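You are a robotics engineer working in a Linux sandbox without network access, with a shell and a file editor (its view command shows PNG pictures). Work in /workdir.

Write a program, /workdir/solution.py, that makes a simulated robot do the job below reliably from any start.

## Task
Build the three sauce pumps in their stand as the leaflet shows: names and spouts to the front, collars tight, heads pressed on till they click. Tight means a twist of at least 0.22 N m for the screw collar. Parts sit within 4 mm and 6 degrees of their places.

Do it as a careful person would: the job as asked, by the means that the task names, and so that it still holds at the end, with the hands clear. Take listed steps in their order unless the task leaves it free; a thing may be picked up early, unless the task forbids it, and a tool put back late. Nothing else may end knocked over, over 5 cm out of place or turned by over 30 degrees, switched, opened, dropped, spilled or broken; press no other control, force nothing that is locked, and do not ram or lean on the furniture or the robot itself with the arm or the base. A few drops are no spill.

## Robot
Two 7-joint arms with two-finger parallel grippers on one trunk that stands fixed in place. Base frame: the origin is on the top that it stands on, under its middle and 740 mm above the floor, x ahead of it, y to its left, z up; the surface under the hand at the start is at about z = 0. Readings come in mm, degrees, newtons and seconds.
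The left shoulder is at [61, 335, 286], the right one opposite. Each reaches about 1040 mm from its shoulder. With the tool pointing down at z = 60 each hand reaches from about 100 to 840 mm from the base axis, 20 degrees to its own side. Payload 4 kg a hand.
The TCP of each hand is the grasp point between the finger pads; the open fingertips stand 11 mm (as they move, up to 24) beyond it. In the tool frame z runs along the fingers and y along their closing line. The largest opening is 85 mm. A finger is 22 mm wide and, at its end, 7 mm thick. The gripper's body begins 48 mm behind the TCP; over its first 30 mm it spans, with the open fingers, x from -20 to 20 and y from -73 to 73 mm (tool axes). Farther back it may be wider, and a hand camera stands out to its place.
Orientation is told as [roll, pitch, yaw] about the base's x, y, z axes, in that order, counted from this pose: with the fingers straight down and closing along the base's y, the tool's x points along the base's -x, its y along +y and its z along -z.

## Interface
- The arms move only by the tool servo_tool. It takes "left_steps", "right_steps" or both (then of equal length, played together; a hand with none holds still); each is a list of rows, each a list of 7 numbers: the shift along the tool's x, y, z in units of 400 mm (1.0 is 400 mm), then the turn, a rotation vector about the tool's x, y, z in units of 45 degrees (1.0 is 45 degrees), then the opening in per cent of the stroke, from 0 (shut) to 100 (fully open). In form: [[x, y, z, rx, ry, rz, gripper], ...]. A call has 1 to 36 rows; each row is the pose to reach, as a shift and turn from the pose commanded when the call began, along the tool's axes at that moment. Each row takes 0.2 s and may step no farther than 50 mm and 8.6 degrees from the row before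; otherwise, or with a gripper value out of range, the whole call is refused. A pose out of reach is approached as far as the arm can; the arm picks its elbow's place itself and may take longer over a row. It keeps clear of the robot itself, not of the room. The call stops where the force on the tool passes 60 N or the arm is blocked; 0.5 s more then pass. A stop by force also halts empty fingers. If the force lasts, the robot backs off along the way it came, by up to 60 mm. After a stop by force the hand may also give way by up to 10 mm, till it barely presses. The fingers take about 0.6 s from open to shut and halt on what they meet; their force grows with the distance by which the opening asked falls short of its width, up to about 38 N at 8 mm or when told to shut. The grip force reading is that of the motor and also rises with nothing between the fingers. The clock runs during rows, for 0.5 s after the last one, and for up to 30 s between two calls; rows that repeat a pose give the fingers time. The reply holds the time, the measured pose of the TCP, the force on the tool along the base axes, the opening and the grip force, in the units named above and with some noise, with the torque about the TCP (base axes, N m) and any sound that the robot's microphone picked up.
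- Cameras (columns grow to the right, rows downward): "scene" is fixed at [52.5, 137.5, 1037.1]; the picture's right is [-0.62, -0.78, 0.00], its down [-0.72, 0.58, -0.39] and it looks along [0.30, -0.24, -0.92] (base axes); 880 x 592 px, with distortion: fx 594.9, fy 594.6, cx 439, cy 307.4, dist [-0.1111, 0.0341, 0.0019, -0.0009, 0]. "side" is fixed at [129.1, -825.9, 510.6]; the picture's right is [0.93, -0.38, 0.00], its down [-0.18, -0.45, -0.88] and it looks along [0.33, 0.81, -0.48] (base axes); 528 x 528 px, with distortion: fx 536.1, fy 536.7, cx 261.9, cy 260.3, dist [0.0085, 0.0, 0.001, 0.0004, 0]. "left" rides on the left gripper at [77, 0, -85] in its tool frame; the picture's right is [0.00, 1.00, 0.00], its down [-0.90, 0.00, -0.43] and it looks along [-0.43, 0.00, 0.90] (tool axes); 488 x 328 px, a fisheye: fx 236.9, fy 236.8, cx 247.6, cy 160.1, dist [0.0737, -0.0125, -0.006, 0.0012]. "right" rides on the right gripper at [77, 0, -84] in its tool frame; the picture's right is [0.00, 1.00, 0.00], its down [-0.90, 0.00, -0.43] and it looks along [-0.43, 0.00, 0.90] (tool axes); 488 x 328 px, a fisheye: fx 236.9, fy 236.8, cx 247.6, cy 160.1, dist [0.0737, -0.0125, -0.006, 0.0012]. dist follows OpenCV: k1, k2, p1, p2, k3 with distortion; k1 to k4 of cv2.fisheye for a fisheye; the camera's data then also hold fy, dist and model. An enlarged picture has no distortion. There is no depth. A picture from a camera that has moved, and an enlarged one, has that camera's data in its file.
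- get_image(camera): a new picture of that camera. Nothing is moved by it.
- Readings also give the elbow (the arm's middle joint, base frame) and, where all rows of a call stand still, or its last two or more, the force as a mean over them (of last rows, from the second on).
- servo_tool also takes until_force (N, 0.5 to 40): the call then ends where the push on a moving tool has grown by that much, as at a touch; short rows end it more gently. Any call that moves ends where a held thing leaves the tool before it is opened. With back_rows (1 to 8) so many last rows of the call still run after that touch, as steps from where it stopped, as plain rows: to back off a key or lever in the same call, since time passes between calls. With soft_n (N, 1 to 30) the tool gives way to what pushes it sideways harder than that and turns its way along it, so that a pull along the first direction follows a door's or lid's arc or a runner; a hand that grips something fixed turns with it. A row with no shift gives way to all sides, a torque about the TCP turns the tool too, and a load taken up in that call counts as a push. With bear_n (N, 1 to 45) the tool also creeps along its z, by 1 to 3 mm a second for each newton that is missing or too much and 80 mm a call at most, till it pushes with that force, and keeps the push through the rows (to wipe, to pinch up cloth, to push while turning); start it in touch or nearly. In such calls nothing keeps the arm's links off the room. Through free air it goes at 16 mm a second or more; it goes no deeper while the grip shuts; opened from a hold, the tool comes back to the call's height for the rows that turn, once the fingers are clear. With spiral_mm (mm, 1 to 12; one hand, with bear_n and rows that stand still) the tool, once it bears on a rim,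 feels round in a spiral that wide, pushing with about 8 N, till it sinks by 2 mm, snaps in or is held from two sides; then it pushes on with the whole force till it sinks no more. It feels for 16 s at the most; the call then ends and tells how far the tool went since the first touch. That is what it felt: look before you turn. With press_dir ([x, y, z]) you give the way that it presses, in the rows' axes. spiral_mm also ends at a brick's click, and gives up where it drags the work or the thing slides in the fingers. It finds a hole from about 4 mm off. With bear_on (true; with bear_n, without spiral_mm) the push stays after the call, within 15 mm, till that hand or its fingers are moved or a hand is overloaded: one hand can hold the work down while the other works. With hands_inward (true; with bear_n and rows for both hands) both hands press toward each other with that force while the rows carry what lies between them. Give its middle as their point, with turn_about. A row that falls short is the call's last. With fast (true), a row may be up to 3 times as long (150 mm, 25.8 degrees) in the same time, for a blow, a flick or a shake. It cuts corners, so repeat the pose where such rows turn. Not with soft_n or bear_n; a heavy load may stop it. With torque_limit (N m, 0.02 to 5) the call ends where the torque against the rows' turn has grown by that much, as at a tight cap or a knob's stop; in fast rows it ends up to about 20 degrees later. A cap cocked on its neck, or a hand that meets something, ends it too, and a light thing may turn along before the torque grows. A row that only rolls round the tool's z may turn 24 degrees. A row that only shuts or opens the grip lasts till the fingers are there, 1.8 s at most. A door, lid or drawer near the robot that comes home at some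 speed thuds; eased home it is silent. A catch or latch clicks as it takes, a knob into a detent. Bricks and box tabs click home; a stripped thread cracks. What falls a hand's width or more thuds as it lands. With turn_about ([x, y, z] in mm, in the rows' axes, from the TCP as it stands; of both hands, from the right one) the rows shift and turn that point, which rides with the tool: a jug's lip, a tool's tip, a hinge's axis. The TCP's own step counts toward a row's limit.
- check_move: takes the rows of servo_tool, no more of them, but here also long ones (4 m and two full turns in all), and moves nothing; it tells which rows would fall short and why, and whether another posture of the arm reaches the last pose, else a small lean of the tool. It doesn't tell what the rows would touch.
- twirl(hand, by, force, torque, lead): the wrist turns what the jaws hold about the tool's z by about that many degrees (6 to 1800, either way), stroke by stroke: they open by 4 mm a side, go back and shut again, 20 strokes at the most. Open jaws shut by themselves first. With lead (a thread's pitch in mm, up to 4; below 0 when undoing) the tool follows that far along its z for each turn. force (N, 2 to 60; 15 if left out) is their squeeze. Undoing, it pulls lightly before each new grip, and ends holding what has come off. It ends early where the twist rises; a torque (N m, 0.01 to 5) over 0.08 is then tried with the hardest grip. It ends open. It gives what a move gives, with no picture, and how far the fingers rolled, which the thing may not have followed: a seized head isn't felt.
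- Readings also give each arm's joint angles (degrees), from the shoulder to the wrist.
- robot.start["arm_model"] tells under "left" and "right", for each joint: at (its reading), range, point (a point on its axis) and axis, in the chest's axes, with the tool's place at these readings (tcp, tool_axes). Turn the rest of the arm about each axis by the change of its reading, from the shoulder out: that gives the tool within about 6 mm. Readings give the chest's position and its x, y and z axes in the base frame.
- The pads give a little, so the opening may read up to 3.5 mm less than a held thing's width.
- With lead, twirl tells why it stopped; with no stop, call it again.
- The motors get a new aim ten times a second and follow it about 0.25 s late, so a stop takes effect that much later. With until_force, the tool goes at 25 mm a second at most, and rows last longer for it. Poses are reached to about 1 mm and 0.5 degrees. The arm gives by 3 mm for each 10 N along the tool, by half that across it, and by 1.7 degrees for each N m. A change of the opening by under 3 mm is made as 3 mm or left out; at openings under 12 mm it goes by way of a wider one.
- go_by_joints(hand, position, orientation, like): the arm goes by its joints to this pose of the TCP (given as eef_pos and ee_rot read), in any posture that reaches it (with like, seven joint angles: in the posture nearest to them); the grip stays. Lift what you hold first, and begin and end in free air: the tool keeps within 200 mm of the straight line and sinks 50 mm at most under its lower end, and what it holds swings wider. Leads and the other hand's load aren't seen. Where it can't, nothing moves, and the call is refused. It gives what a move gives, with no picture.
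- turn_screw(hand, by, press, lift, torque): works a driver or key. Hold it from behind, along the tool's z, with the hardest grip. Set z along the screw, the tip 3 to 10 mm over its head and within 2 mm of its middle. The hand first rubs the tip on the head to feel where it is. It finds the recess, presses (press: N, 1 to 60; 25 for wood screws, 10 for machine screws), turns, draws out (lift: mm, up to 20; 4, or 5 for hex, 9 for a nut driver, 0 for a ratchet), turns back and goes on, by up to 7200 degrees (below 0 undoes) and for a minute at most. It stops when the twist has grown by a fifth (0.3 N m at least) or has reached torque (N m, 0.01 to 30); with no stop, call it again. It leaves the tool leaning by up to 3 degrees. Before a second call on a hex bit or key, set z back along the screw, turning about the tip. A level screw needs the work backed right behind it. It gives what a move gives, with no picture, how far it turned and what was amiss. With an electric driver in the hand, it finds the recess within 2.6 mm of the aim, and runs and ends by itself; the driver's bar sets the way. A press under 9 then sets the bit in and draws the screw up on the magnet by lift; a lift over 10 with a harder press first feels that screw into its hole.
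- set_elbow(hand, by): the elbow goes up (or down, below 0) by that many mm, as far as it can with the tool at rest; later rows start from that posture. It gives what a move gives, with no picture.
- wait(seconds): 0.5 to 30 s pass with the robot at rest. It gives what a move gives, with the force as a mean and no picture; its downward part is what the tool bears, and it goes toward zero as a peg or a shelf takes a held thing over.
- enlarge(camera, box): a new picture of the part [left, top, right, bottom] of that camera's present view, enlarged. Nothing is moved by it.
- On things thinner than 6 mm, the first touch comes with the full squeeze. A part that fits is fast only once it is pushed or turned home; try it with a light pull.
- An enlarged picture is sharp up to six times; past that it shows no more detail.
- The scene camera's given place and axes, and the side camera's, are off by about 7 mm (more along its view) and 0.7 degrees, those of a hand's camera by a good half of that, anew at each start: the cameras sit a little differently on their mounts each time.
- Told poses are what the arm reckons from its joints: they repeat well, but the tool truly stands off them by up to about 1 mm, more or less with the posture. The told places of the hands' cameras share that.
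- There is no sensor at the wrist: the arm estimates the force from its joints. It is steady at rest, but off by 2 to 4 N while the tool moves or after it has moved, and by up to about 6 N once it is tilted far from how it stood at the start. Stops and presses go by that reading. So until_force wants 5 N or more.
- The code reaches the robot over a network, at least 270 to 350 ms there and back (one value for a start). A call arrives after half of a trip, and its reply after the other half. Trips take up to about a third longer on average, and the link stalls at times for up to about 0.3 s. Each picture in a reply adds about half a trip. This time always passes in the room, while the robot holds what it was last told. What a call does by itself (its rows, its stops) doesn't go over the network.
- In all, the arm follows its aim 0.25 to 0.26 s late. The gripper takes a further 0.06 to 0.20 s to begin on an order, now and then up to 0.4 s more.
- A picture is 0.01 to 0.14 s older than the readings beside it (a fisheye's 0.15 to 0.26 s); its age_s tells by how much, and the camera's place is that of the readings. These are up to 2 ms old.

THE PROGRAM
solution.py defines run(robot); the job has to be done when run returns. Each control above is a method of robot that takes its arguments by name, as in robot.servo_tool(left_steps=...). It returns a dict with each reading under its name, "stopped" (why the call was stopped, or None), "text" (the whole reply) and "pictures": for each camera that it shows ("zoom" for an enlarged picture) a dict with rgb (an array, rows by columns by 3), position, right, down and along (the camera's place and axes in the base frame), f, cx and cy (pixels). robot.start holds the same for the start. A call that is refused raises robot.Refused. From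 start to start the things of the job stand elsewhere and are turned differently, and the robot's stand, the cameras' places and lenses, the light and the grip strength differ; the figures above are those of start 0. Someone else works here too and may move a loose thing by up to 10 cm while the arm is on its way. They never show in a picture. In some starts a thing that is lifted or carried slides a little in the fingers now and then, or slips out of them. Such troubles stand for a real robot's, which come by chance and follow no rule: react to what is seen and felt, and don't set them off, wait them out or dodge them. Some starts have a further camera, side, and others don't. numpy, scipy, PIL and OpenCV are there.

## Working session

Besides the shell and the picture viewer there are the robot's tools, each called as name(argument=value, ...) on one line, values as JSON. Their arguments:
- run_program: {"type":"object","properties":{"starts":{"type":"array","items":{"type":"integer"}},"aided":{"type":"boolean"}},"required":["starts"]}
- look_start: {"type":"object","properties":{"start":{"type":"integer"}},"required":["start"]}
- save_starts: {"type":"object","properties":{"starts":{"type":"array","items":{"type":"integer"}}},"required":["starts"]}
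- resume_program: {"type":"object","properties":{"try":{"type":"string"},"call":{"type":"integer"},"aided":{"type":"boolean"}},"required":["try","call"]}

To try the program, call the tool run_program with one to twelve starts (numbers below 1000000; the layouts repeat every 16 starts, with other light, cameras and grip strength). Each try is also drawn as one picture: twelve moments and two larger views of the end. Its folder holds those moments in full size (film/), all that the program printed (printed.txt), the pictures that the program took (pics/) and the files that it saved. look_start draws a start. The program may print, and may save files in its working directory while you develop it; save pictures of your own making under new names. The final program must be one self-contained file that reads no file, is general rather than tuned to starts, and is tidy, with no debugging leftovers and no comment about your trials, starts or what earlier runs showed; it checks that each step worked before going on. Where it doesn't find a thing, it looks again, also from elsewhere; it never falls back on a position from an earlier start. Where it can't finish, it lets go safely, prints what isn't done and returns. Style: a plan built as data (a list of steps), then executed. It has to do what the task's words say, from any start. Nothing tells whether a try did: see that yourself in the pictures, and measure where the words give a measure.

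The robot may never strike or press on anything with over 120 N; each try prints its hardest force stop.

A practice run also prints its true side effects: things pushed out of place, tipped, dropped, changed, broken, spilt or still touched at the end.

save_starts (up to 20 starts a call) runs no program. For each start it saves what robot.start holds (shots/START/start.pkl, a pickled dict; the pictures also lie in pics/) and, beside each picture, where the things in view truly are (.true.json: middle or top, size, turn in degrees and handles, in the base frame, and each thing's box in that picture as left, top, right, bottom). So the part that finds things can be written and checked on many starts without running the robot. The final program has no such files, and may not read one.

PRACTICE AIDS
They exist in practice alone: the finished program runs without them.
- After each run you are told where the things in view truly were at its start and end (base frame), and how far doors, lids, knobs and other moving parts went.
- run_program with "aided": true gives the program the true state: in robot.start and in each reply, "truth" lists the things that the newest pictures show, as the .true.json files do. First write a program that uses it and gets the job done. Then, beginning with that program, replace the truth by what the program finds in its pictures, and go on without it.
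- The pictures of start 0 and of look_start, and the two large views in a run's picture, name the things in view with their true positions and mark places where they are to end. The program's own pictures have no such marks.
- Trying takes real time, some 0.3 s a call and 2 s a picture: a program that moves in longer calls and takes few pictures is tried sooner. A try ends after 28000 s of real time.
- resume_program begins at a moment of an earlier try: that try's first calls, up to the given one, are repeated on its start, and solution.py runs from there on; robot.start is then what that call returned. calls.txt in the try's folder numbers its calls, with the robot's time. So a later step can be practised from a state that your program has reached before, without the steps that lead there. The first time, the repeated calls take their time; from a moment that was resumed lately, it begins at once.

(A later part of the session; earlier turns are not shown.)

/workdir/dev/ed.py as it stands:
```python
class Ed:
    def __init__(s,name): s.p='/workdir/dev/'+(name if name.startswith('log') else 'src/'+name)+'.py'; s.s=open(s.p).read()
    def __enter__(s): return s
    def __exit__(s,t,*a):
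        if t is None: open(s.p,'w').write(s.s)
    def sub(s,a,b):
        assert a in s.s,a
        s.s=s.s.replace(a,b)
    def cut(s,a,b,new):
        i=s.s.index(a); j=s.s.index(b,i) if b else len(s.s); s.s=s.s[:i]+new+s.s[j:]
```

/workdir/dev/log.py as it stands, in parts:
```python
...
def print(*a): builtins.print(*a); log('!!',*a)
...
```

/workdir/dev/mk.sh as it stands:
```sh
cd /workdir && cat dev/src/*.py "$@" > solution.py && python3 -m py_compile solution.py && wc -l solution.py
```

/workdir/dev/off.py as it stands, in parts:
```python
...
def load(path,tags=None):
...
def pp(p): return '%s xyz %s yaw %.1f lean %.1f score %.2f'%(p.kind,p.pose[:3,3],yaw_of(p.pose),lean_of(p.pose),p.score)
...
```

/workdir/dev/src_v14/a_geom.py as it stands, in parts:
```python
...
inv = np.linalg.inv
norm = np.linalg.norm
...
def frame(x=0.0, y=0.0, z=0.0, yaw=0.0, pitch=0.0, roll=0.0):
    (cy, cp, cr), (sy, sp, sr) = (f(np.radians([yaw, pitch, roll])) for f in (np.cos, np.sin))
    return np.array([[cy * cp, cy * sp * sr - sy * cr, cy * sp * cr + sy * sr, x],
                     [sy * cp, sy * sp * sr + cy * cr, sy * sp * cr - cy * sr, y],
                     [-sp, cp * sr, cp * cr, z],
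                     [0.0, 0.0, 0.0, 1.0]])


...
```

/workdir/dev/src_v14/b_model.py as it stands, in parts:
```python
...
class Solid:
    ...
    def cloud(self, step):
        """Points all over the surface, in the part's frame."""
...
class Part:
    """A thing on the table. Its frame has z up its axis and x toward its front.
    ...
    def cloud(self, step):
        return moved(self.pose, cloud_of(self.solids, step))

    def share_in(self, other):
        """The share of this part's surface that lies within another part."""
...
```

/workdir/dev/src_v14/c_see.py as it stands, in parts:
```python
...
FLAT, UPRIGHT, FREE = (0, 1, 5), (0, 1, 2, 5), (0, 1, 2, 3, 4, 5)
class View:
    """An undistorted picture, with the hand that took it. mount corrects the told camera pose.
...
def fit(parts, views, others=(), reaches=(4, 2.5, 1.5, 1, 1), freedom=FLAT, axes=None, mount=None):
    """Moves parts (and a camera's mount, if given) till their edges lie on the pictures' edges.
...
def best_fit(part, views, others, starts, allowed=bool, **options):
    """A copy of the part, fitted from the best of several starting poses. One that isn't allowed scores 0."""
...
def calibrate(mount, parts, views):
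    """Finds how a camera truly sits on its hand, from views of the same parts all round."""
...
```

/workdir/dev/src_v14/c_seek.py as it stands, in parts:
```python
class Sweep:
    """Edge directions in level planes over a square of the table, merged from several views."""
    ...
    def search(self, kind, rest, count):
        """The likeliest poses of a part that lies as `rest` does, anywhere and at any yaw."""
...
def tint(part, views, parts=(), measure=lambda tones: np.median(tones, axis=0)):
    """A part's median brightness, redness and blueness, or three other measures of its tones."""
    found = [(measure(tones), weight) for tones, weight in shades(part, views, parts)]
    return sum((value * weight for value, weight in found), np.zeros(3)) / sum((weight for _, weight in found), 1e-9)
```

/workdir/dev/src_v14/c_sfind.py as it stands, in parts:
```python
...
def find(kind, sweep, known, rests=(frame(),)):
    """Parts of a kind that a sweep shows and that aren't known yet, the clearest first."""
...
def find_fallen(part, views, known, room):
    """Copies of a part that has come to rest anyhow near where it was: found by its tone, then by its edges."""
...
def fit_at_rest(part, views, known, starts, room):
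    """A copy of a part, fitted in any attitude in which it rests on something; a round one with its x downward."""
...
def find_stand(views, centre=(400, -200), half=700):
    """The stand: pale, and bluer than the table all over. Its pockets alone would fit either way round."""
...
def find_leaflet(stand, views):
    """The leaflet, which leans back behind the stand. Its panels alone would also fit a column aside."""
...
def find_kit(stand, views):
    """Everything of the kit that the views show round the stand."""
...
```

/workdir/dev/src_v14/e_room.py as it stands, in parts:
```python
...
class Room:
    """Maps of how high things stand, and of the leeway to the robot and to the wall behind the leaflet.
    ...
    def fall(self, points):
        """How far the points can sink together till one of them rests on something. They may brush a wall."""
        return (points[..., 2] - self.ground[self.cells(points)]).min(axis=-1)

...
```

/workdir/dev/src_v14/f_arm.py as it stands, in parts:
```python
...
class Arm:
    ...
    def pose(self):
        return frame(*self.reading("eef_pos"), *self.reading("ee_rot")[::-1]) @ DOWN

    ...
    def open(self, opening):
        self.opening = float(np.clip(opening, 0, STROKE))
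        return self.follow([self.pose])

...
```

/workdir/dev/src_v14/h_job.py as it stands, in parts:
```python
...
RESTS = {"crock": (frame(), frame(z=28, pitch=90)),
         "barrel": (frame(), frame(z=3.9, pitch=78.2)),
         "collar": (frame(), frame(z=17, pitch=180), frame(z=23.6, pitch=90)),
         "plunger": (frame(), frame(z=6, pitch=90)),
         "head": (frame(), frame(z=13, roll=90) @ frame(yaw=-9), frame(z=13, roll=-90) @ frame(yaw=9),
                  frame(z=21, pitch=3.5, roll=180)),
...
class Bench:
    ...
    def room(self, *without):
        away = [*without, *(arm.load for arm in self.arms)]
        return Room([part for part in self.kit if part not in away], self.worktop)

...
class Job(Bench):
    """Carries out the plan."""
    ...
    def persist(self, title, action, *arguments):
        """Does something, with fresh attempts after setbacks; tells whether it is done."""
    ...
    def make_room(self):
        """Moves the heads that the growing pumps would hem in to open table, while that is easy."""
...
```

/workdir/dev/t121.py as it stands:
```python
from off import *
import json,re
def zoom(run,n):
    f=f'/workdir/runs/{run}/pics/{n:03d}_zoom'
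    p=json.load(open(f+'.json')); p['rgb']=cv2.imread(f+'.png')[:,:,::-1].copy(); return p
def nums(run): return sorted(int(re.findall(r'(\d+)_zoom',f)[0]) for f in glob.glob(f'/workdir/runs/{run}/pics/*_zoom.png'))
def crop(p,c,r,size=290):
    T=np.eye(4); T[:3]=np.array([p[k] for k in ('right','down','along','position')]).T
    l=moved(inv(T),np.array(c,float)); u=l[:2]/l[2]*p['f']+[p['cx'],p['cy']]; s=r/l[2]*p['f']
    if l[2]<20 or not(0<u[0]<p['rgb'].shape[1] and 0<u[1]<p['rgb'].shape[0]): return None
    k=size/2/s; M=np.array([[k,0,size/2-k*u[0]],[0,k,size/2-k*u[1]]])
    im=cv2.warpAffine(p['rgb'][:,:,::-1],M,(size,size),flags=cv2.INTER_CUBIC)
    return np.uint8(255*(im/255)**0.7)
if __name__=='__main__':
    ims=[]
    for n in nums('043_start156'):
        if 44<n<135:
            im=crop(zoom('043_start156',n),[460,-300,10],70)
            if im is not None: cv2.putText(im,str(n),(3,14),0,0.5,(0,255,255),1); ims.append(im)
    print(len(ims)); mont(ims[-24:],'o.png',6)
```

```bash
cd /workdir/dev; cat > t122.py <<'E'
from t121 import *
R='043_start156'
CAM=np.eye(4); CAM[:3]=np.array([[0,1,0],[-0.9026,0,-0.4305],[-0.4305,0,0.9026],[77,0,-84.5]]).T
def view(n,mount,width=85):
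    p=zoom(R,n); T=np.eye(4); T[:3]=np.array([p[k] for k in ('right','down','along','position')]).T
    v=View(p,mount,T@inv(CAM),width); v.rgb=p['rgb']; v.n=n; return v
if not os.path.exists('k156.pkl'):
    mr,ml=np.eye(4),np.eye(4); N=nums(R)
    scanned=[view(n,ml if n<15 else mr) for n in N if n<=40]
    stand=find_stand(scanned); kit=[stand,find_leaflet(stand,scanned)]; views=[]
    for m,ns in ((mr,[n for n in N if 44<=n<=66]),(ml,[n for n in N if 75<=n<=94])):
        close=[view(n,m) for n in ns]
        marks=sorted((p for p in kit if p.kind not in('leaflet','plunger')),key=lambda p:norm(p.pose[:2,3]-stand.pose[:2,3]))
        calibrate(m,marks[:3],close); views+=close+[v for v in scanned if v.mount is m]
        kit=find_kit(stand,views)
        fit([p for p in kit if p.kind not in('leaflet','plunger')],[v for v in views if v.mount is m],kit[1:2],(2,1.5,1),mount=m)
        fit(kit[:1]+kit[2:],views,kit[1:2],(2,1.5,1))
    pickle.dump((mr,ml,[(p.kind,p.name,p.pose,p.score) for p in kit]),open('k156.pkl','wb'))
mr,ml,K=pickle.load(open('k156.pkl','rb')); kit=[Part(k,T,s,n) for k,n,T,s in K]
worktop=np.vstack([p.cloud(100) for p in kit])
part=min((p for p in kit if p.kind=='head'),key=lambda p:norm(p.pose[:2,3]-[404,-294]))
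known=[p for p in kit if p is not part]; room=Room(known,worktop)
views=[view(n,mr) for n in (111,112,114,115,118,119)]
if __name__=='__main__':
    for p in kit: print(pp(p))
    true=best_fit(part,views,[],[frame(452,-299,21,-15)@frame(pitch=p,roll=180) for p in (-10,-20,-30)],freedom=FREE,reaches=(9,7,5,4,3,2,1.5,1))
    print('true',pp(true),'fall',room.fall(true.cloud(3)),[(o.kind,true.share_in(o),o.share_in(true), norm((o.cloud(100).mean(0)-true.cloud(100).mean(0)))) for o in known if o.kind=='head'])
    fit([true],views,known,freedom=FREE); print(pp(true))
    _f=fit_at_rest
    def fit_at_rest2(*a):
        r=_f(*a); print(' cand',pp(r),[round(r.share_in(o)+o.share_in(r),2) for o in known if o.kind=='head']); return r
    import off; off.fit_at_rest=fit_at_rest2
    for xy in ((404,-294),(380,-280)):
        part.pose=frame(*xy)
        for i in range(2): print([pp(p) for p in find_fallen(part,views,known,room)])
E
time python3 t122.py
```

```text
stand xyz [ 404.21 -123.13    0.  ] yaw 179.4 lean 0.0 score 0.68
leaflet xyz [ 540.73 -119.96    0.  ] yaw -179.8 lean 0.0 score 0.67
pan xyz [ 287.53 -106.48    0.  ] yaw -1.5 lean 0.0 score 0.63
crock xyz [471.47 214.22   0.  ] yaw 64.2 lean 0.0 score 0.64
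crock xyz [177.58 -36.25   0.  ] yaw 78.9 lean 0.0 score 0.61
crock xyz [590.  202.9   0. ] yaw 24.1 lean 0.0 score 0.61
barrel rack xyz [ 418.06 -449.49    0.  ] yaw 90.0 lean 0.0 score 0.81
plunger rack xyz [ 450.8  -383.68    0.  ] yaw 96.5 lean 0.0 score 0.56
collar xyz [319.68 128.     0.  ] yaw 0.0 lean 0.0 score 0.73
collar xyz [235.83  80.27   0.  ] yaw -0.0 lean 0.0 score 0.73
collar xyz [412.84 102.43   0.  ] yaw 0.0 lean 0.0 score 0.72
barrel xyz [ 543.91 -509.98    0.  ] yaw -0.0 lean 0.0 score 0.71
barrel xyz [ 213.18 -426.31    0.  ] yaw -0.0 lean 0.0 score 0.65
barrel xyz [ 203.96 -169.96    0.  ] yaw 0.0 lean 0.0 score 0.59
head xyz [ 258.01 -294.84    0.  ] yaw 155.4 lean 0.0 score 0.59
head xyz [ 508.91 -305.93    0.  ] yaw -169.6 lean 0.0 score 0.56
head xyz [ 404.11 -294.92    0.  ] yaw 178.0 lean 0.0 score 0.56
plunger xyz [ 516.36 -376.29    5.  ] yaw 96.5 lean 0.0 score 0.53
plunger xyz [ 450.96 -383.68    5.  ] yaw 96.5 lean 0.0 score 0.49
plunger xyz [ 385.38 -390.97    5.  ] yaw 96.5 lean 0.0 score 0.52
true head xyz [ 450.8  -297.16   21.58] yaw -14.8 lean 165.4 score 0.57 fall 0.6528035210957484 [('head', np.float64(0.0), np.float64(0.0), np.float64(251.1565895417756)), ('head', np.float64(0.03431372549019608), np.float64(0.03431372549019608), np.float64(10.645777712204195))]
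head xyz [ 450.81 -297.14   21.55] yaw -14.8 lean 165.0 score 0.57
 cand head xyz [ 466.65 -307.34   14.09] yaw 168.9 lean 99.6 score 0.28 [np.float64(0.0), np.float64(0.19)]
 cand head xyz [ 444.8  -392.17   60.13] yaw -67.5 lean 80.1 score 0.34 [np.float64(0.0), np.float64(0.0)]
 cand head xyz [ 420.47 -400.57   28.78] yaw -170.3 lean 81.2 score 0.32 [np.float64(0.0), np.float64(0.0)]
[]
 cand head xyz [ 461.19 -292.06   16.24] yaw -81.1 lean 92.9 score 0.26 [np.float64(0.0), np.float64(0.0)]
 cand head xyz [ 436.87 -395.24   51.91] yaw -54.2 lean 75.9 score 0.32 [np.float64(0.0), np.float64(0.0)]
 cand head xyz [ 387.3  -406.84    9.88] yaw -3.6 lean 76.4 score 0.29 [np.float64(0.0), np.float64(0.0)]
[]
 cand head xyz [ 460.27 -302.09   14.85] yaw -35.8 lean 58.7 score 0.32 [np.float64(0.0), np.float64(0.0)]
 cand head xyz [ 447.47 -391.97   59.79] yaw -31.2 lean 80.1 score 0.36 [np.float64(0.0), np.float64(0.0)]
 cand head xyz [ 400.16 -401.51   47.4 ] yaw -14.6 lean 138.6 score 0.25 [np.float64(0.0), np.float64(0.0)]
[]
 cand head xyz [ 466.9 -303.5   12.6] yaw 172.8 lean 101.7 score 0.19 [np.float64(0.0), np.float64(0.19)]
 cand head xyz [ 461.49 -395.07   34.05] yaw -170.5 lean 80.3 score 0.29 [np.float64(0.0), np.float64(0.0)]
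 cand head xyz [ 397.08 -406.58    8.84] yaw 3.9 lean 75.3 score 0.31 [np.float64(0.0), np.float64(0.0)]
[]
real	4m40.588s
user	4m59.429s
sys	0m1.546s
```

```bash
cd /workdir/dev; cat > t123.py <<'E'
from t122 import *
true=replace(part,pose=frame(450.8,-297.15,21.55,-14.8)@frame(pitch=-15,roll=180))
print(pp(true))
t=time.time()
sweep=Sweep(views,[400,-290],170,1.5)
for rest in RESTS['head']:
    for k,c in enumerate(sweep.search('head',rest,8)):
        s0=c.score
        f=best_fit(c,views,[o for o in known if c.share_in(o)==0],[c.pose],reaches=(4,2,2))
        d=norm((f.cloud(100)-true.cloud(100)).mean(0))
        if d<45:
            t1=time.time(); g=fit_at_rest(c,views,known,[c.pose,f.pose],room)
            print(k,'%.2f'%s0,pp(f),'tint %.2f'%tint(f,views,known)[0],'d %.0f'%d,'->',pp(g),'%.1fs'%(time.time()-t1))
print(time.time()-t)
E
time python3 t123.py
```

```text
head xyz [ 450.8  -297.15   21.55] yaw -14.8 lean 165.0 score 0.56
0 0.36 head xyz [ 451.1  -296.51    0.  ] yaw -17.9 lean 0.0 score 0.44 tint -0.49 d 9 -> head xyz [ 453.73 -298.36    4.93] yaw -23.3 lean 10.5 score 0.51 1.8s
1 0.36 head xyz [ 509.4  -305.52    0.  ] yaw -165.7 lean 0.0 score 0.55 tint -0.58 d 12 -> head xyz [ 509.48 -305.61   -0.68] yaw -165.8 lean 1.2 score 0.00 1.3s
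0 0.33 head xyz [ 451.36 -297.49   21.  ] yaw -11.2 lean 176.5 score 0.49 tint -0.49 d 11 -> head xyz [ 450.79 -297.15   21.61] yaw -14.8 lean 164.9 score 0.57 1.5s
1 0.30 head xyz [ 507.64 -306.15   21.  ] yaw -166.7 lean 176.5 score 0.46 tint -0.60 d 13 -> head xyz [ 509.42 -306.09   17.37] yaw -165.6 lean 174.8 score 0.00 1.2s
10.69207215309143
real	0m11.441s
user	0m11.600s
sys	0m0.088s
```

```bash
cd /workdir/dev; cat > t124.py <<'E'
from t122 import *
third=min((p for p in known if p.kind=='head'),key=lambda p:norm(p.pose[:2,3]-[509,-305]))
f=replace(part,pose=frame(451.36,-297.49,0,-11.2)@RESTS['head'][3])
print('middles',norm((f.cloud(100)-third.cloud(100)).mean(0)),norm((f.cloud(6)-third.cloud(6)).mean(0)),'share',f.share_in(third),third.share_in(f))
print([pp(p) for p in find('head',Sweep(views,[400,-290],170,1.5),known,RESTS['head'])])
E
python3 t124.py; cat > e121.py <<'E'
from ed import Ed
with Ed('b_model') as e:
    e.sub("if norm((other.cloud(100) - self.cloud(100)).mean(0)) <","if norm((other.cloud(6) - self.cloud(6)).mean(0)) <")
E
python3 e121.py; python3 t124.py; cat x8.py; ls x*.py
```

```text
middles 8.307685027860371 24.686417674145545 share 1.0 1.0
[]
middles 8.307685027860371 24.686417674145545 share 0.19607843137254902 0.004901960784313725
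['head xyz [ 451.36 -297.49   21.  ] yaw -11.2 lean 176.5 score 0.49']
RNG=np.random.default_rng(); DROPS={}; ATTEMPTS=11
_set_in=Job.set_in
def set_in(self,step,arm,turn):
    n=DROPS.get(step,0)
    if n<{'crock':2,'pan':3}.get(step.kind,0):
        DROPS[step]=n+1; hold=HOLDS[step.kind]
        goal=raised(self.seat(step)@frame(hold.run_up)@turn@arm.grasp,hold.entry+24)@frame(-RNG.uniform(0,50))
        goal=raised(goal,max(self.room().lift(moved(goal,arm.body)),0))
        for other in self.arms:
            if other is not arm: self.park(other)
        poses=route(arm.side,arm.pose,goal,self.room(),arm.body,SLIDE,0,CARRYING_STEP)
        if poses:
            k=int(RNG.integers(2,len(poses)+1)); a=max(k-3,0)
            arm.follow(poses[:a]); base=arm.pose; part=arm.load; w=arm.width+4
            rows=[]
            for i,p in enumerate(poses[a:k+2]+[poses[min(k+1,len(poses)-1)]]):
                m=motion_of(inv(base)@p); rows.append([*(m[:3]/400).tolist(),*(m[3:]/45).tolist(),0.0 if a+i<k-1 else float(100*w/STROKE)])
            arm.load=None; arm.opening=w; arm.call('servo_tool',**{arm.side+'_steps':rows}); arm.open(w+5)
            part.pose=arm.pose@inv(arm.grasp); part.score=0
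            raise Setback('TEST DROP %d of %d at %s'%(k,len(poses),(inv(self.stand.pose)@part.pose)[:3,3].round()))
    return _set_in(self,step,arm,turn)
Job.set_in=set_in
ATTEMPTS=6
def _run(robot):
    job=Job(robot); job.persist('kit',job.survey)
    for s in PLAN[:3]+PLAN[-1:]:
        globals()['ATTEMPTS']=5 if s.kind=='crock' else 7
        print(' RESULT',s,job.persist(s,job.attempt,s))
    job.persist('end',job.withdraw)
x1.py
x2.py
x3.py
x4.py
x5.py
x6.py
x7.py
x8.py
```

```bash
cd /workdir; cat > dev/x9.py <<'E'
def _run(robot):
    job=Job(robot); job.persist('kit',job.survey)
    heads=[p for p in job.kit if p.kind=='head']
    print([pp(p) for p in heads])
    part=min(heads,key=lambda p:norm(p.pose[:2,3]-[451,-297]))
    if norm(part.pose[:2,3]-[451,-297])>25:
        part=Part('head',frame(),name='head'); job.kit.append(part)
    part.pose=frame(400,-290,60,178); part.score=0
    print('RESULT',job.persist('aside',job.move_aside,part))
    job.make_room()
    job.persist('end',job.withdraw)
E
sh dev/mk.sh dev/log.py dev/x9.py
```

```text
2072 solution.py
```

resume_program(try="043_start156", call=89, aided=true)

```text
start 156: the program ran to its end; ended at 229 s after 0 calls; force stops 0; side effects: none; picture: runs/044_start156/film.png
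truly, at the start (base frame, mm): pump stand middle [404.0, -123.0, 13.0], turned -91.0 degrees; steak crock middle [471.0, 214.0, 39.0], turned -117.0 degrees; pump barrel middle [204.0, -170.0, 45.0], turned -77.0 degrees; pump plunger middle [386.0, -391.0, 30.0], turned -84.0 degrees; chili crock middle [178.0, -36.0, 39.0], turned -11.0 degrees; pump barrel middle [544.0, -511.0, 45.0], turned -72.0 degrees; pump plunger middle [451.0, -384.0, 30.0], turned -84.0 degrees; mustard crock middle [590.0, 202.0, 39.0], turned 23.0 degrees; pump barrel middle [214.0, -427.0, 45.0], turned -156.0 degrees; pump plunger middle [517.0, -376.0, 30.0], turned -84.0 degrees; drip pan middle [288.0, -106.0, 9.0], turned -92.0 degrees; screw collar middle [413.0, 102.0, 9.0], turned 113.0 degrees; pump head middle [236.0, -285.0, 11.0], turned -114.0 degrees; screw collar middle [236.0, 80.0, 9.0], turned -93.0 degrees; pump head middle [380.0, -294.0, 11.0], turned -92.0 degrees; screw collar middle [320.0, 127.0, 9.0], turned 56.0 degrees
truly, at the end (base frame, mm): pump stand middle [404.0, -123.0, 13.0], turned -91.0 degrees; steak crock middle [471.0, 214.0, 39.0], turned -117.0 degrees; pump barrel middle [204.0, -170.0, 45.0], turned -77.0 degrees; pump plunger middle [386.0, -391.0, 30.0], turned -84.0 degrees; chili crock middle [178.0, -36.0, 39.0], turned -11.0 degrees; pump barrel middle [544.0, -511.0, 45.0], turned -72.0 degrees; pump plunger middle [451.0, -384.0, 30.0], turned -84.0 degrees; mustard crock middle [590.0, 202.0, 39.0], turned 23.0 degrees; pump barrel middle [214.0, -427.0, 45.0], turned -156.0 degrees; pump plunger middle [517.0, -376.0, 30.0], turned -84.0 degrees; drip pan middle [288.0, -106.0, 9.0], turned -92.0 degrees; screw collar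 middle [413.0, 102.0, 9.0], turned 113.0 degrees; pump head middle [236.0, -285.0, 11.0], turned -114.0 degrees; screw collar middle [236.0, 80.0, 9.0], turned -93.0 degrees; pump head middle [476.0, -305.0, 19.0], turned -105.0 degrees; screw collar middle [320.0, 127.0, 9.0], turned 56.0 degrees
Traceback (most recent call last):
  File "solution.py", line 2058, in run
    try: _run(robot)
         ~~~~^^^^^^^
  File "solution.py", line 2063, in _run
    job=Job(robot); job.persist('kit',job.survey)
  File "solution.py", line 1559, in __init__
    super().__init__(robot)
    ~~~~~~~~~~~~~~~~^^^^^^^
  File "solution.py", line 1314, in __init__
    self.arms = [Arm(robot, side) for side in ("left", "right")]
                 ~~~^^^^^^^^^^^^^
  File "solution.py", line 962, in __init__
    self.lens = robot.start["pictures"][side]
                ~~~~~~~~~~~~~~~~~~~~~~~^^^^^^
KeyError: 'left'
```

```bash
cd /workdir; python3 - <<'E'
s=open('dev/x9.py').read()
s=s.replace("    job=Job(robot);","    robot.start['pictures']={c:robot.get_image(camera=c)['pictures'][c] for c in ('left','right')}\n    job=Job(robot);")
open('dev/x9.py','w').write(s)
E
sh dev/mk.sh dev/log.py dev/x9.py
```

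```text
2073 solution.py
```

resume_program(try="043_start156", call=89, aided=true)

```text
start 156: the program ran to its end; ended at 1230 s after 305 calls; force stops 0; side effects: none; picture: runs/045_start156/film.png
truly, at the start (base frame, mm): pump stand middle [404.0, -123.0, 13.0], turned -91.0 degrees; steak crock middle [471.0, 214.0, 39.0], turned -117.0 degrees; pump barrel middle [204.0, -170.0, 45.0], turned -77.0 degrees; pump plunger middle [386.0, -391.0, 30.0], turned -84.0 degrees; chili crock middle [178.0, -36.0, 39.0], turned -11.0 degrees; pump barrel middle [544.0, -511.0, 45.0], turned -72.0 degrees; pump plunger middle [451.0, -384.0, 30.0], turned -84.0 degrees; mustard crock middle [590.0, 202.0, 39.0], turned 23.0 degrees; pump barrel middle [214.0, -427.0, 45.0], turned -156.0 degrees; pump plunger middle [517.0, -376.0, 30.0], turned -84.0 degrees; drip pan middle [288.0, -106.0, 9.0], turned -92.0 degrees; screw collar middle [413.0, 102.0, 9.0], turned 113.0 degrees; pump head middle [236.0, -285.0, 11.0], turned -114.0 degrees; screw collar middle [236.0, 80.0, 9.0], turned -93.0 degrees; pump head middle [380.0, -294.0, 11.0], turned -92.0 degrees; screw collar middle [320.0, 127.0, 9.0], turned 56.0 degrees
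truly, at the end (base frame, mm): pump stand middle [404.0, -123.0, 13.0], turned -91.0 degrees; steak crock middle [471.0, 214.0, 39.0], turned -117.0 degrees; pump barrel middle [204.0, -170.0, 45.0], turned -77.0 degrees; pump plunger middle [386.0, -391.0, 30.0], turned -84.0 degrees; chili crock middle [178.0, -36.0, 39.0], turned -11.0 degrees; pump barrel middle [544.0, -511.0, 45.0], turned -72.0 degrees; pump plunger middle [451.0, -384.0, 30.0], turned -84.0 degrees; mustard crock middle [590.0, 202.0, 39.0], turned 23.0 degrees; pump barrel middle [214.0, -427.0, 45.0], turned -156.0 degrees; pump plunger middle [517.0, -376.0, 30.0], turned -84.0 degrees; drip pan middle [288.0, -106.0, 9.0], turned -92.0 degrees; screw collar middle [413.0, 102.0, 9.0], turned 113.0 degrees; pump head middle [236.0, -285.0, 11.0], turned -114.0 degrees; screw collar middle [236.0, 80.0, 9.0], turned -93.0 degrees; pump head middle [480.0, 114.0, 11.0], turned -180.0 degrees; screw collar middle [320.0, 127.0, 9.0], turned 56.0 degrees
['head [ 258. -295.    0.] yaw 155.3 lean 0.0 sc 0.60 | true-est [-0.2 -0.   0.5] dyaw 1 tilt 0 z [0.0, 21.0]', 'head [ 509.5 -305.9    0. ] yaw -165.5 lean 0.0 sc 0.47 | true-est [-10.2   6.9   8.5] dyaw -30 tilt 165 z [-2.0, 39.0]']
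aside: the fingers did not close on it
aside: the fingers did not close on it
RESULT True
```

```bash
cd /workdir; grep -v "picture\|^   #\|^kit\|^     " runs/045_start156/log.txt | cut -c1-190 | head -120
```

```text
==== STEP kit real 3
mount left [1.23, -1.4, 0.44, -0.07, 0.16, -0.01]
mount right [1.07, -1.36, 7.57, 0.01, -0.16, 0.27]
!! ['head [ 258. -295.    0.] yaw 155.3 lean 0.0 sc 0.60 | true-est [-0.2 -0.   0.5] dyaw 1 tilt 0 z [0.0, 21.0]', 'head [ 509.5 -305.9    0. ] yaw -165.5 lean 0.0 sc 0.47 | true-est [-10.2 
==== STEP aside real 249
  refit seek 2 True head [ 449.7 -296.8   21.7] yaw -12.5 lean 167.5 sc 0.48 | true-est [ 1.3 -2.3  2.4] dyaw 178 tilt 165 z [-2.0, 39.0]
  rolled head [ 450.3 -297.6   22.9] yaw -14.7 lean 163.6 sc 0.62 | true-est [ 0.6 -0.6 -0.6] dyaw 180 tilt 165 z [-2.0, 39.0]
  seek head [ 450.3 -297.6   22.9] yaw -14.7 lean 163.6 sc 0.62 | true-est [ 0.6 -0.6 -0.6] dyaw 180 tilt 165 z [-2.0, 39.0]
  refit pick 1 True head [ 450.7 -297.5   22.9] yaw -14.6 lean 163.6 sc 0.63 | true-est [ 0.2 -0.7 -0.6] dyaw 180 tilt 165 z [-2.0, 39.0]
  refit pick 2 True head [ 450.6 -297.7   22.9] yaw -14.8 lean 163.6 sc 0.59 | true-est [ 0.4 -0.5 -0.6] dyaw 180 tilt 165 z [-2.0, 39.0]
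  -> -0.16406775939367435
  inhand False head [330.4  59.5  50.9] yaw 0.0 lean 176.2 sc 0.59 | true-est [ 0.4  0.5 -0.9] dyaw 180 tilt 175 z [24.0, 52.0]
  -> 1.0088434146890535
  refit seek 2 True head [329.5  59.2  21.2] yaw 0.5 lean 178.7 sc 0.68 | true-est [0.5 0.4 0.2] dyaw 180 tilt 180 z [0.0, 21.0]
  rolled head [329.5  59.3  20.5] yaw 0.5 lean 178.6 sc 0.69 | true-est [0.4 0.3 0.7] dyaw 180 tilt 180 z [0.0, 21.0]
  seek head [329.5  59.2  21.2] yaw 0.5 lean 178.7 sc 0.68 | true-est [0.5 0.4 0.2] dyaw 180 tilt 180 z [0.0, 21.0]
  refit pick 1 True head [329.4  60.1  21.2] yaw 0.6 lean 178.7 sc 0.74 | true-est [ 0.6 -0.5  0.2] dyaw 179 tilt 180 z [0.0, 21.0]
  refit pick 2 True head [329.5  60.   21.2] yaw 0.5 lean 178.7 sc 0.76 | true-est [ 0.5 -0.5  0.2] dyaw 179 tilt 180 z [0.0, 21.0]
  -> 1.0899441071374838
  inhand False head [332.   76.3  42.3] yaw -30.6 lean 90.4 sc 0.76 | true-est [-0.3  0.   0.1] dyaw 90 tilt 90 z [24.0, 101.0]
  -> 0.046626650225313426
  refit seek 2 True head [357.6  59.   13. ] yaw -39.9 lean 90.0 sc 0.54 | true-est [-0.   0.3 -0.2] dyaw -91 tilt 90 z [-9.0, 28.0]
  rolled head [357.4  58.8  13.3] yaw -40.0 lean 89.3 sc 0.53 | true-est [ 0.2  0.5 -0.8] dyaw -91 tilt 90 z [-9.0, 28.0]
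  seek head [357.6  59.   13. ] yaw -39.9 lean 90.0 sc 0.54 | true-est [-0.   0.3 -0.2] dyaw -91 tilt 90 z [-9.0, 28.0]
  refit pick 1 True head [358.1  57.9  13. ] yaw -40.3 lean 90.0 sc 0.64 | true-est [-0.3  1.4 -0.2] dyaw -91 tilt 90 z [-9.0, 28.0]
  refit pick 2 True head [358.1  58.1  13. ] yaw -40.3 lean 90.0 sc 0.64 | true-est [-0.3  1.2 -0.2] dyaw -91 tilt 90 z [-9.0, 28.0]
  -> -0.30402117333478884
  inhand False head [491.1 149.4  41.5] yaw -90.1 lean 89.7 sc 0.64 | true-est [-0.6  0.3  0.2] dyaw -85 tilt 89 z [19.0, 56.0]
  -> 0.3000000000000185
  refit seek 2 True head [488.9 149.6  13. ] yaw -88.1 lean 90.0 sc 0.52 | true-est [-0.2  0.5 -0.2] dyaw -91 tilt 90 z [-9.0, 28.0]
  rolled head [489.1 149.7  12.4] yaw -88.7 lean 88.8 sc 0.53 | true-est [-0.1  0.4 -0.6] dyaw -90 tilt 90 z [-9.0, 28.0]
  seek head [488.9 149.6  13. ] yaw -88.1 lean 90.0 sc 0.52 | true-est [-0.2  0.5 -0.2] dyaw -91 tilt 90 z [-9.0, 28.0]
  refit pick 1 True head [488.1 145.1  13. ] yaw -86.4 lean 90.0 sc 0.46 | true-est [-0.1  5.2 -0.2] dyaw -93 tilt 90 z [-9.0, 28.0]
  refit pick 2 True head [488.4 150.   13. ] yaw -87.3 lean 90.0 sc 0.43 | true-est [ 0.   0.1 -0.2] dyaw -92 tilt 90 z [-9.0, 28.0]
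  -> 13.452149602170184
  refit take_stock 2 True steak [471.2 214.4   0. ] yaw 62.9 lean 0.0 sc 0.63 | true-est [-0.2 -0.4  0. ] dyaw 90 tilt 0 z [0.0, 78.0]
  refit take_stock 2 True mustard [589.9 202.9   0. ] yaw 23.8 lean 0.0 sc 0.66 | true-est [ 0.1 -0.9  0. ] dyaw -91 tilt 0 z [0.0, 78.0]
  refit take_stock 2 True collar [320.  127.3   0. ] yaw -0.0 lean 0.0 sc 0.67 | true-est [ 0.  -0.3  0.5] dyaw -34 tilt 0 z [0.0, 17.0]
  refit take_stock 2 True collar [412.7 101.7   0.6] yaw 0.0 lean 0.0 sc 0.80 | true-est [ 0.3  0.3 -0.1] dyaw 23 tilt 0 z [0.0, 17.0]
  setback the fingers did not close on it
!! aside: the fingers did not close on it
  refit pick 1 True head [489.2 149.7  13. ] yaw -86.6 lean 90.0 sc 0.51 | true-est [-0.1  0.6 -0.2] dyaw -92 tilt 90 z [-9.0, 28.0]
  refit pick 2 True head [490.6 149.2  13. ] yaw -88.6 lean 90.0 sc 0.52 | true-est [-0.7  0.7 -0.2] dyaw -90 tilt 90 z [-9.0, 28.0]
  -> 9.752149602170181
  refit take_stock 2 True steak [471.2 214.1   0. ] yaw 62.8 lean 0.0 sc 0.64 | true-est [-0.2 -0.1  0. ] dyaw 90 tilt 0 z [0.0, 78.0]
  refit take_stock 2 True mustard [589.9 203.    0. ] yaw 23.5 lean 0.0 sc 0.67 | true-est [ 0.1 -1.   0. ] dyaw -91 tilt 0 z [0.0, 78.0]
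  refit take_stock 2 True collar [412.6 101.9   0.6] yaw 0.0 lean 0.0 sc 0.78 | true-est [ 0.4  0.1 -0.1] dyaw 23 tilt 0 z [0.0, 17.0]
  setback the fingers did not close on it
!! aside: the fingers did not close on it
  refit pick 1 True head [487.9 150.3  13. ] yaw -87.7 lean 90.0 sc 0.56 | true-est [-0.4  0.8 -0.2] dyaw -90 tilt 90 z [-9.0, 28.0]
  refit pick 2 True head [487.8 150.4  13. ] yaw -87.4 lean 90.0 sc 0.53 | true-est [-0.4  0.7 -0.2] dyaw -91 tilt 90 z [-9.0, 28.0]
  -> 0.6071652035986581
  inhand False head [409.4 174.2  38.2] yaw 179.9 lean 35.1 sc 0.53 | true-est [-0.4 -0.3  0.2] dyaw -1 tilt 38 z [30.0, 65.0]
  -> 0.13075918042564183
  refit seek 2 True head [407.2 170.7   0.7] yaw 160.2 lean 0.7 sc 0.66 | true-est [0.5 0.2 0.1] dyaw -0 tilt 0 z [0.0, 21.0]
  rolled head [407.4 171.    0.2] yaw 160.3 lean 0.9 sc 0.67 | true-est [0.3 0.1 0.5] dyaw -0 tilt 0 z [0.0, 21.0]
  seek head [407.2 170.7   0.7] yaw 160.2 lean 0.7 sc 0.66 | true-est [0.5 0.2 0.1] dyaw -0 tilt 0 z [0.0, 21.0]
  way right cost 29 lean 0 turn 30
  refit pick 1 True head [406.8 171.    0.7] yaw 160.3 lean 0.7 sc 0.73 | true-est [ 0.9 -0.1  0.1] dyaw -0 tilt 0 z [0.0, 21.0]
  refit pick 2 True head [406.9 171.    0.7] yaw 160.4 lean 0.7 sc 0.67 | true-est [ 0.9 -0.1  0.1] dyaw -0 tilt 0 z [0.0, 21.0]
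  -> -0.16545416937205815
  inhand False head [479.9  90.4  29.8] yaw 89.8 lean 0.3 sc 0.67 | true-est [ 0.  -1.3 -0.4] dyaw 0 tilt 1 z [29.0, 51.0]
  -> 0.9619553427935621
!! RESULT True
==== STEP end real 1296
end real 1312 cpu 583 mem 323
```

```bash
cd /workdir; grep -B12 -- "-> 13.45\|-> 9.75" runs/045_start156/log.txt | grep -v picture | cut -c1-250
```

```text
   #194 l peek/park servo 21  t 886 [372.  612.1 320.1] [  0.1   0.1 131.9] F [-2.1  0.  -0.4] w 85.2 q [-39  16   4  86  -1  79  92] 
   #195 r pick/peek servo 33  t 894 [ 437.8 -225.7  129.9] [  -3.8    3.5 -161.8] F [ 0.5  1.7 -1. ] w 25.7 q [-11  27 -32 114  16  40 -10] 
   #196 r pick/peek servo 15  t 898 [497.1  64.7  80.7] [  3.2   8.3 -67.8] F [-1.3  1.1  0.8] w 25.7 q [ 14  57 -49  79  41  56  45] 
   #197 r pick/peek set_e  {'by': 300} t 901 [497.1  64.6  81.2] [  3.2   8.3 -67.8] F [-1.4  1.5 -0.3] w 25.7 q [34 47 -8 80 -1 48 74] 
  refit pick 1 True head [488.1 145.1  13. ] yaw -86.4 lean 90.0 sc 0.46 | true-est [-0.1  5.2 -0.2] dyaw -93 tilt 90 z [-9.0, 28.0]
   #199 r handy_way/pick servo 3  t 904 [476.3 115.5  74.5] [  2.8   8.6 -66.3] F [ 1.5 -0.2 -0.6] w 25.7 q [39 50 -7 75 -2 50 71] 
  refit pick 2 True head [488.4 150.   13. ] yaw -87.3 lean 90.0 sc 0.43 | true-est [ 0.   0.1 -0.2] dyaw -92 tilt 90 z [-9.0, 28.0]
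   #201 r pick/align servo 5 {'until_force': 8} t 907 [475.6 120.1  54.3] [  3.2   8.5 -66.7] F [-0.1 -1.8  0.3] w 25.7 q [40 52 -7 76 -2 47 70] 
   #202 r pick/align servo 1 {'until_force': 8} t 908 [476.2 120.3  52. ] [  3.2   8.5 -67.2] F [-1.5  2.3 -0.6] w 25.7 q [40 52 -7 76 -2 47 70] 
   #203 r pick/lower servo 8 {'until_force': 7} t 911 [477.1 120.3  43.1] [  3.2   8.5 -67.2] F [-1.6  1.2 -2. ] w 25.7 q [40 53 -7 76 -2 46 70] stopped in row 6 (right hand): the force on the tool changed by as much as was asked; the commanded pose 
  -> 13.452149602170184
--
   #225 l pick/peek servo 21  t 992 [482.5  63.6  80.9] [  -1.9    7.3 -106.6] F [-3.   1.1 -1.1] w 25.9 q [ 58  47  38  90 -25  57 -88] 
   #226 l pick/peek servo 5  t 994 [498.9  65.5  81.2] [  3.5   8.5 -67.1] F [-0.8  1.7 -0.5] w 25.9 q [  62   53   50   86  -33   63 -120] 
  refit pick 1 True head [489.2 149.7  13. ] yaw -86.6 lean 90.0 sc 0.51 | true-est [-0.1  0.6 -0.2] dyaw -92 tilt 90 z [-9.0, 28.0]
   #228 l handy_way/pick servo 3  t 996 [476.9 120.5  74.5] [  3.    8.  -66.8] F [-1.8  1.3  1.9] w 25.9 q [  61   48   50   97  -33   56 -114] 
  refit pick 2 True head [490.6 149.2  13. ] yaw -88.6 lean 90.0 sc 0.52 | true-est [-0.7  0.7 -0.2] dyaw -90 tilt 90 z [-9.0, 28.0]
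   #230 l pick/align servo 4 {'until_force': 8} t 1000 [477.9 119.6  54.3] [  2.9   8.8 -68. ] F [0.5 2.  0.8] w 25.9 q [  60   51   48   97  -34   54 -113] 
   #231 l pick/align servo 1 {'until_force': 8} t 1001 [478.  119.4  52.5] [  3.4   8.6 -68.7] F [ 0.1  1.8 -0.2] w 25.9 q [  60   51   48   97  -34   53 -112] 
   #232 l pick/align servo 1 {'until_force': 8} t 1002 [476.5 120.   49.3] [  3.2   8.2 -68.3] F [-1.1  1.8  0.8] w 25.9 q [  60   51   48   98  -35   52 -112] 
   #233 l pick/align servo 1 {'until_force': 8} t 1003 [477.7 120.2  48.2] [  2.9   8.8 -68.2] F [-1.   0.7  0.5] w 25.9 q [  60   51   48   97  -34   53 -112] 
   #234 l pick/lower servo 7 {'until_force': 7} t 1005 [478.2 119.6  39.4] [  3.    8.5 -68.8] F [-1.1  1.1 -0.5] w 25.9 q [  59   52   47   98  -35   52 -111] stopped in row 6 (left hand): the force on the tool changed by as much as was asked; the c
  -> 9.752149602170181
```

```bash
cd /workdir; sh dev/mk.sh; cp solution.py dev/solution_v15.py; cp -r dev/src dev/src_v15; diff dev/solution_v14.py solution.py
```

```text
1982 solution.py
267c267
<             if norm((other.cloud(100) - self.cloud(100)).mean(0)) < max(0.7 * self.solids[0].half_x, 8):
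---
>             if norm((other.cloud(6) - self.cloud(6)).mean(0)) < max(0.7 * self.solids[0].half_x, 8):
```

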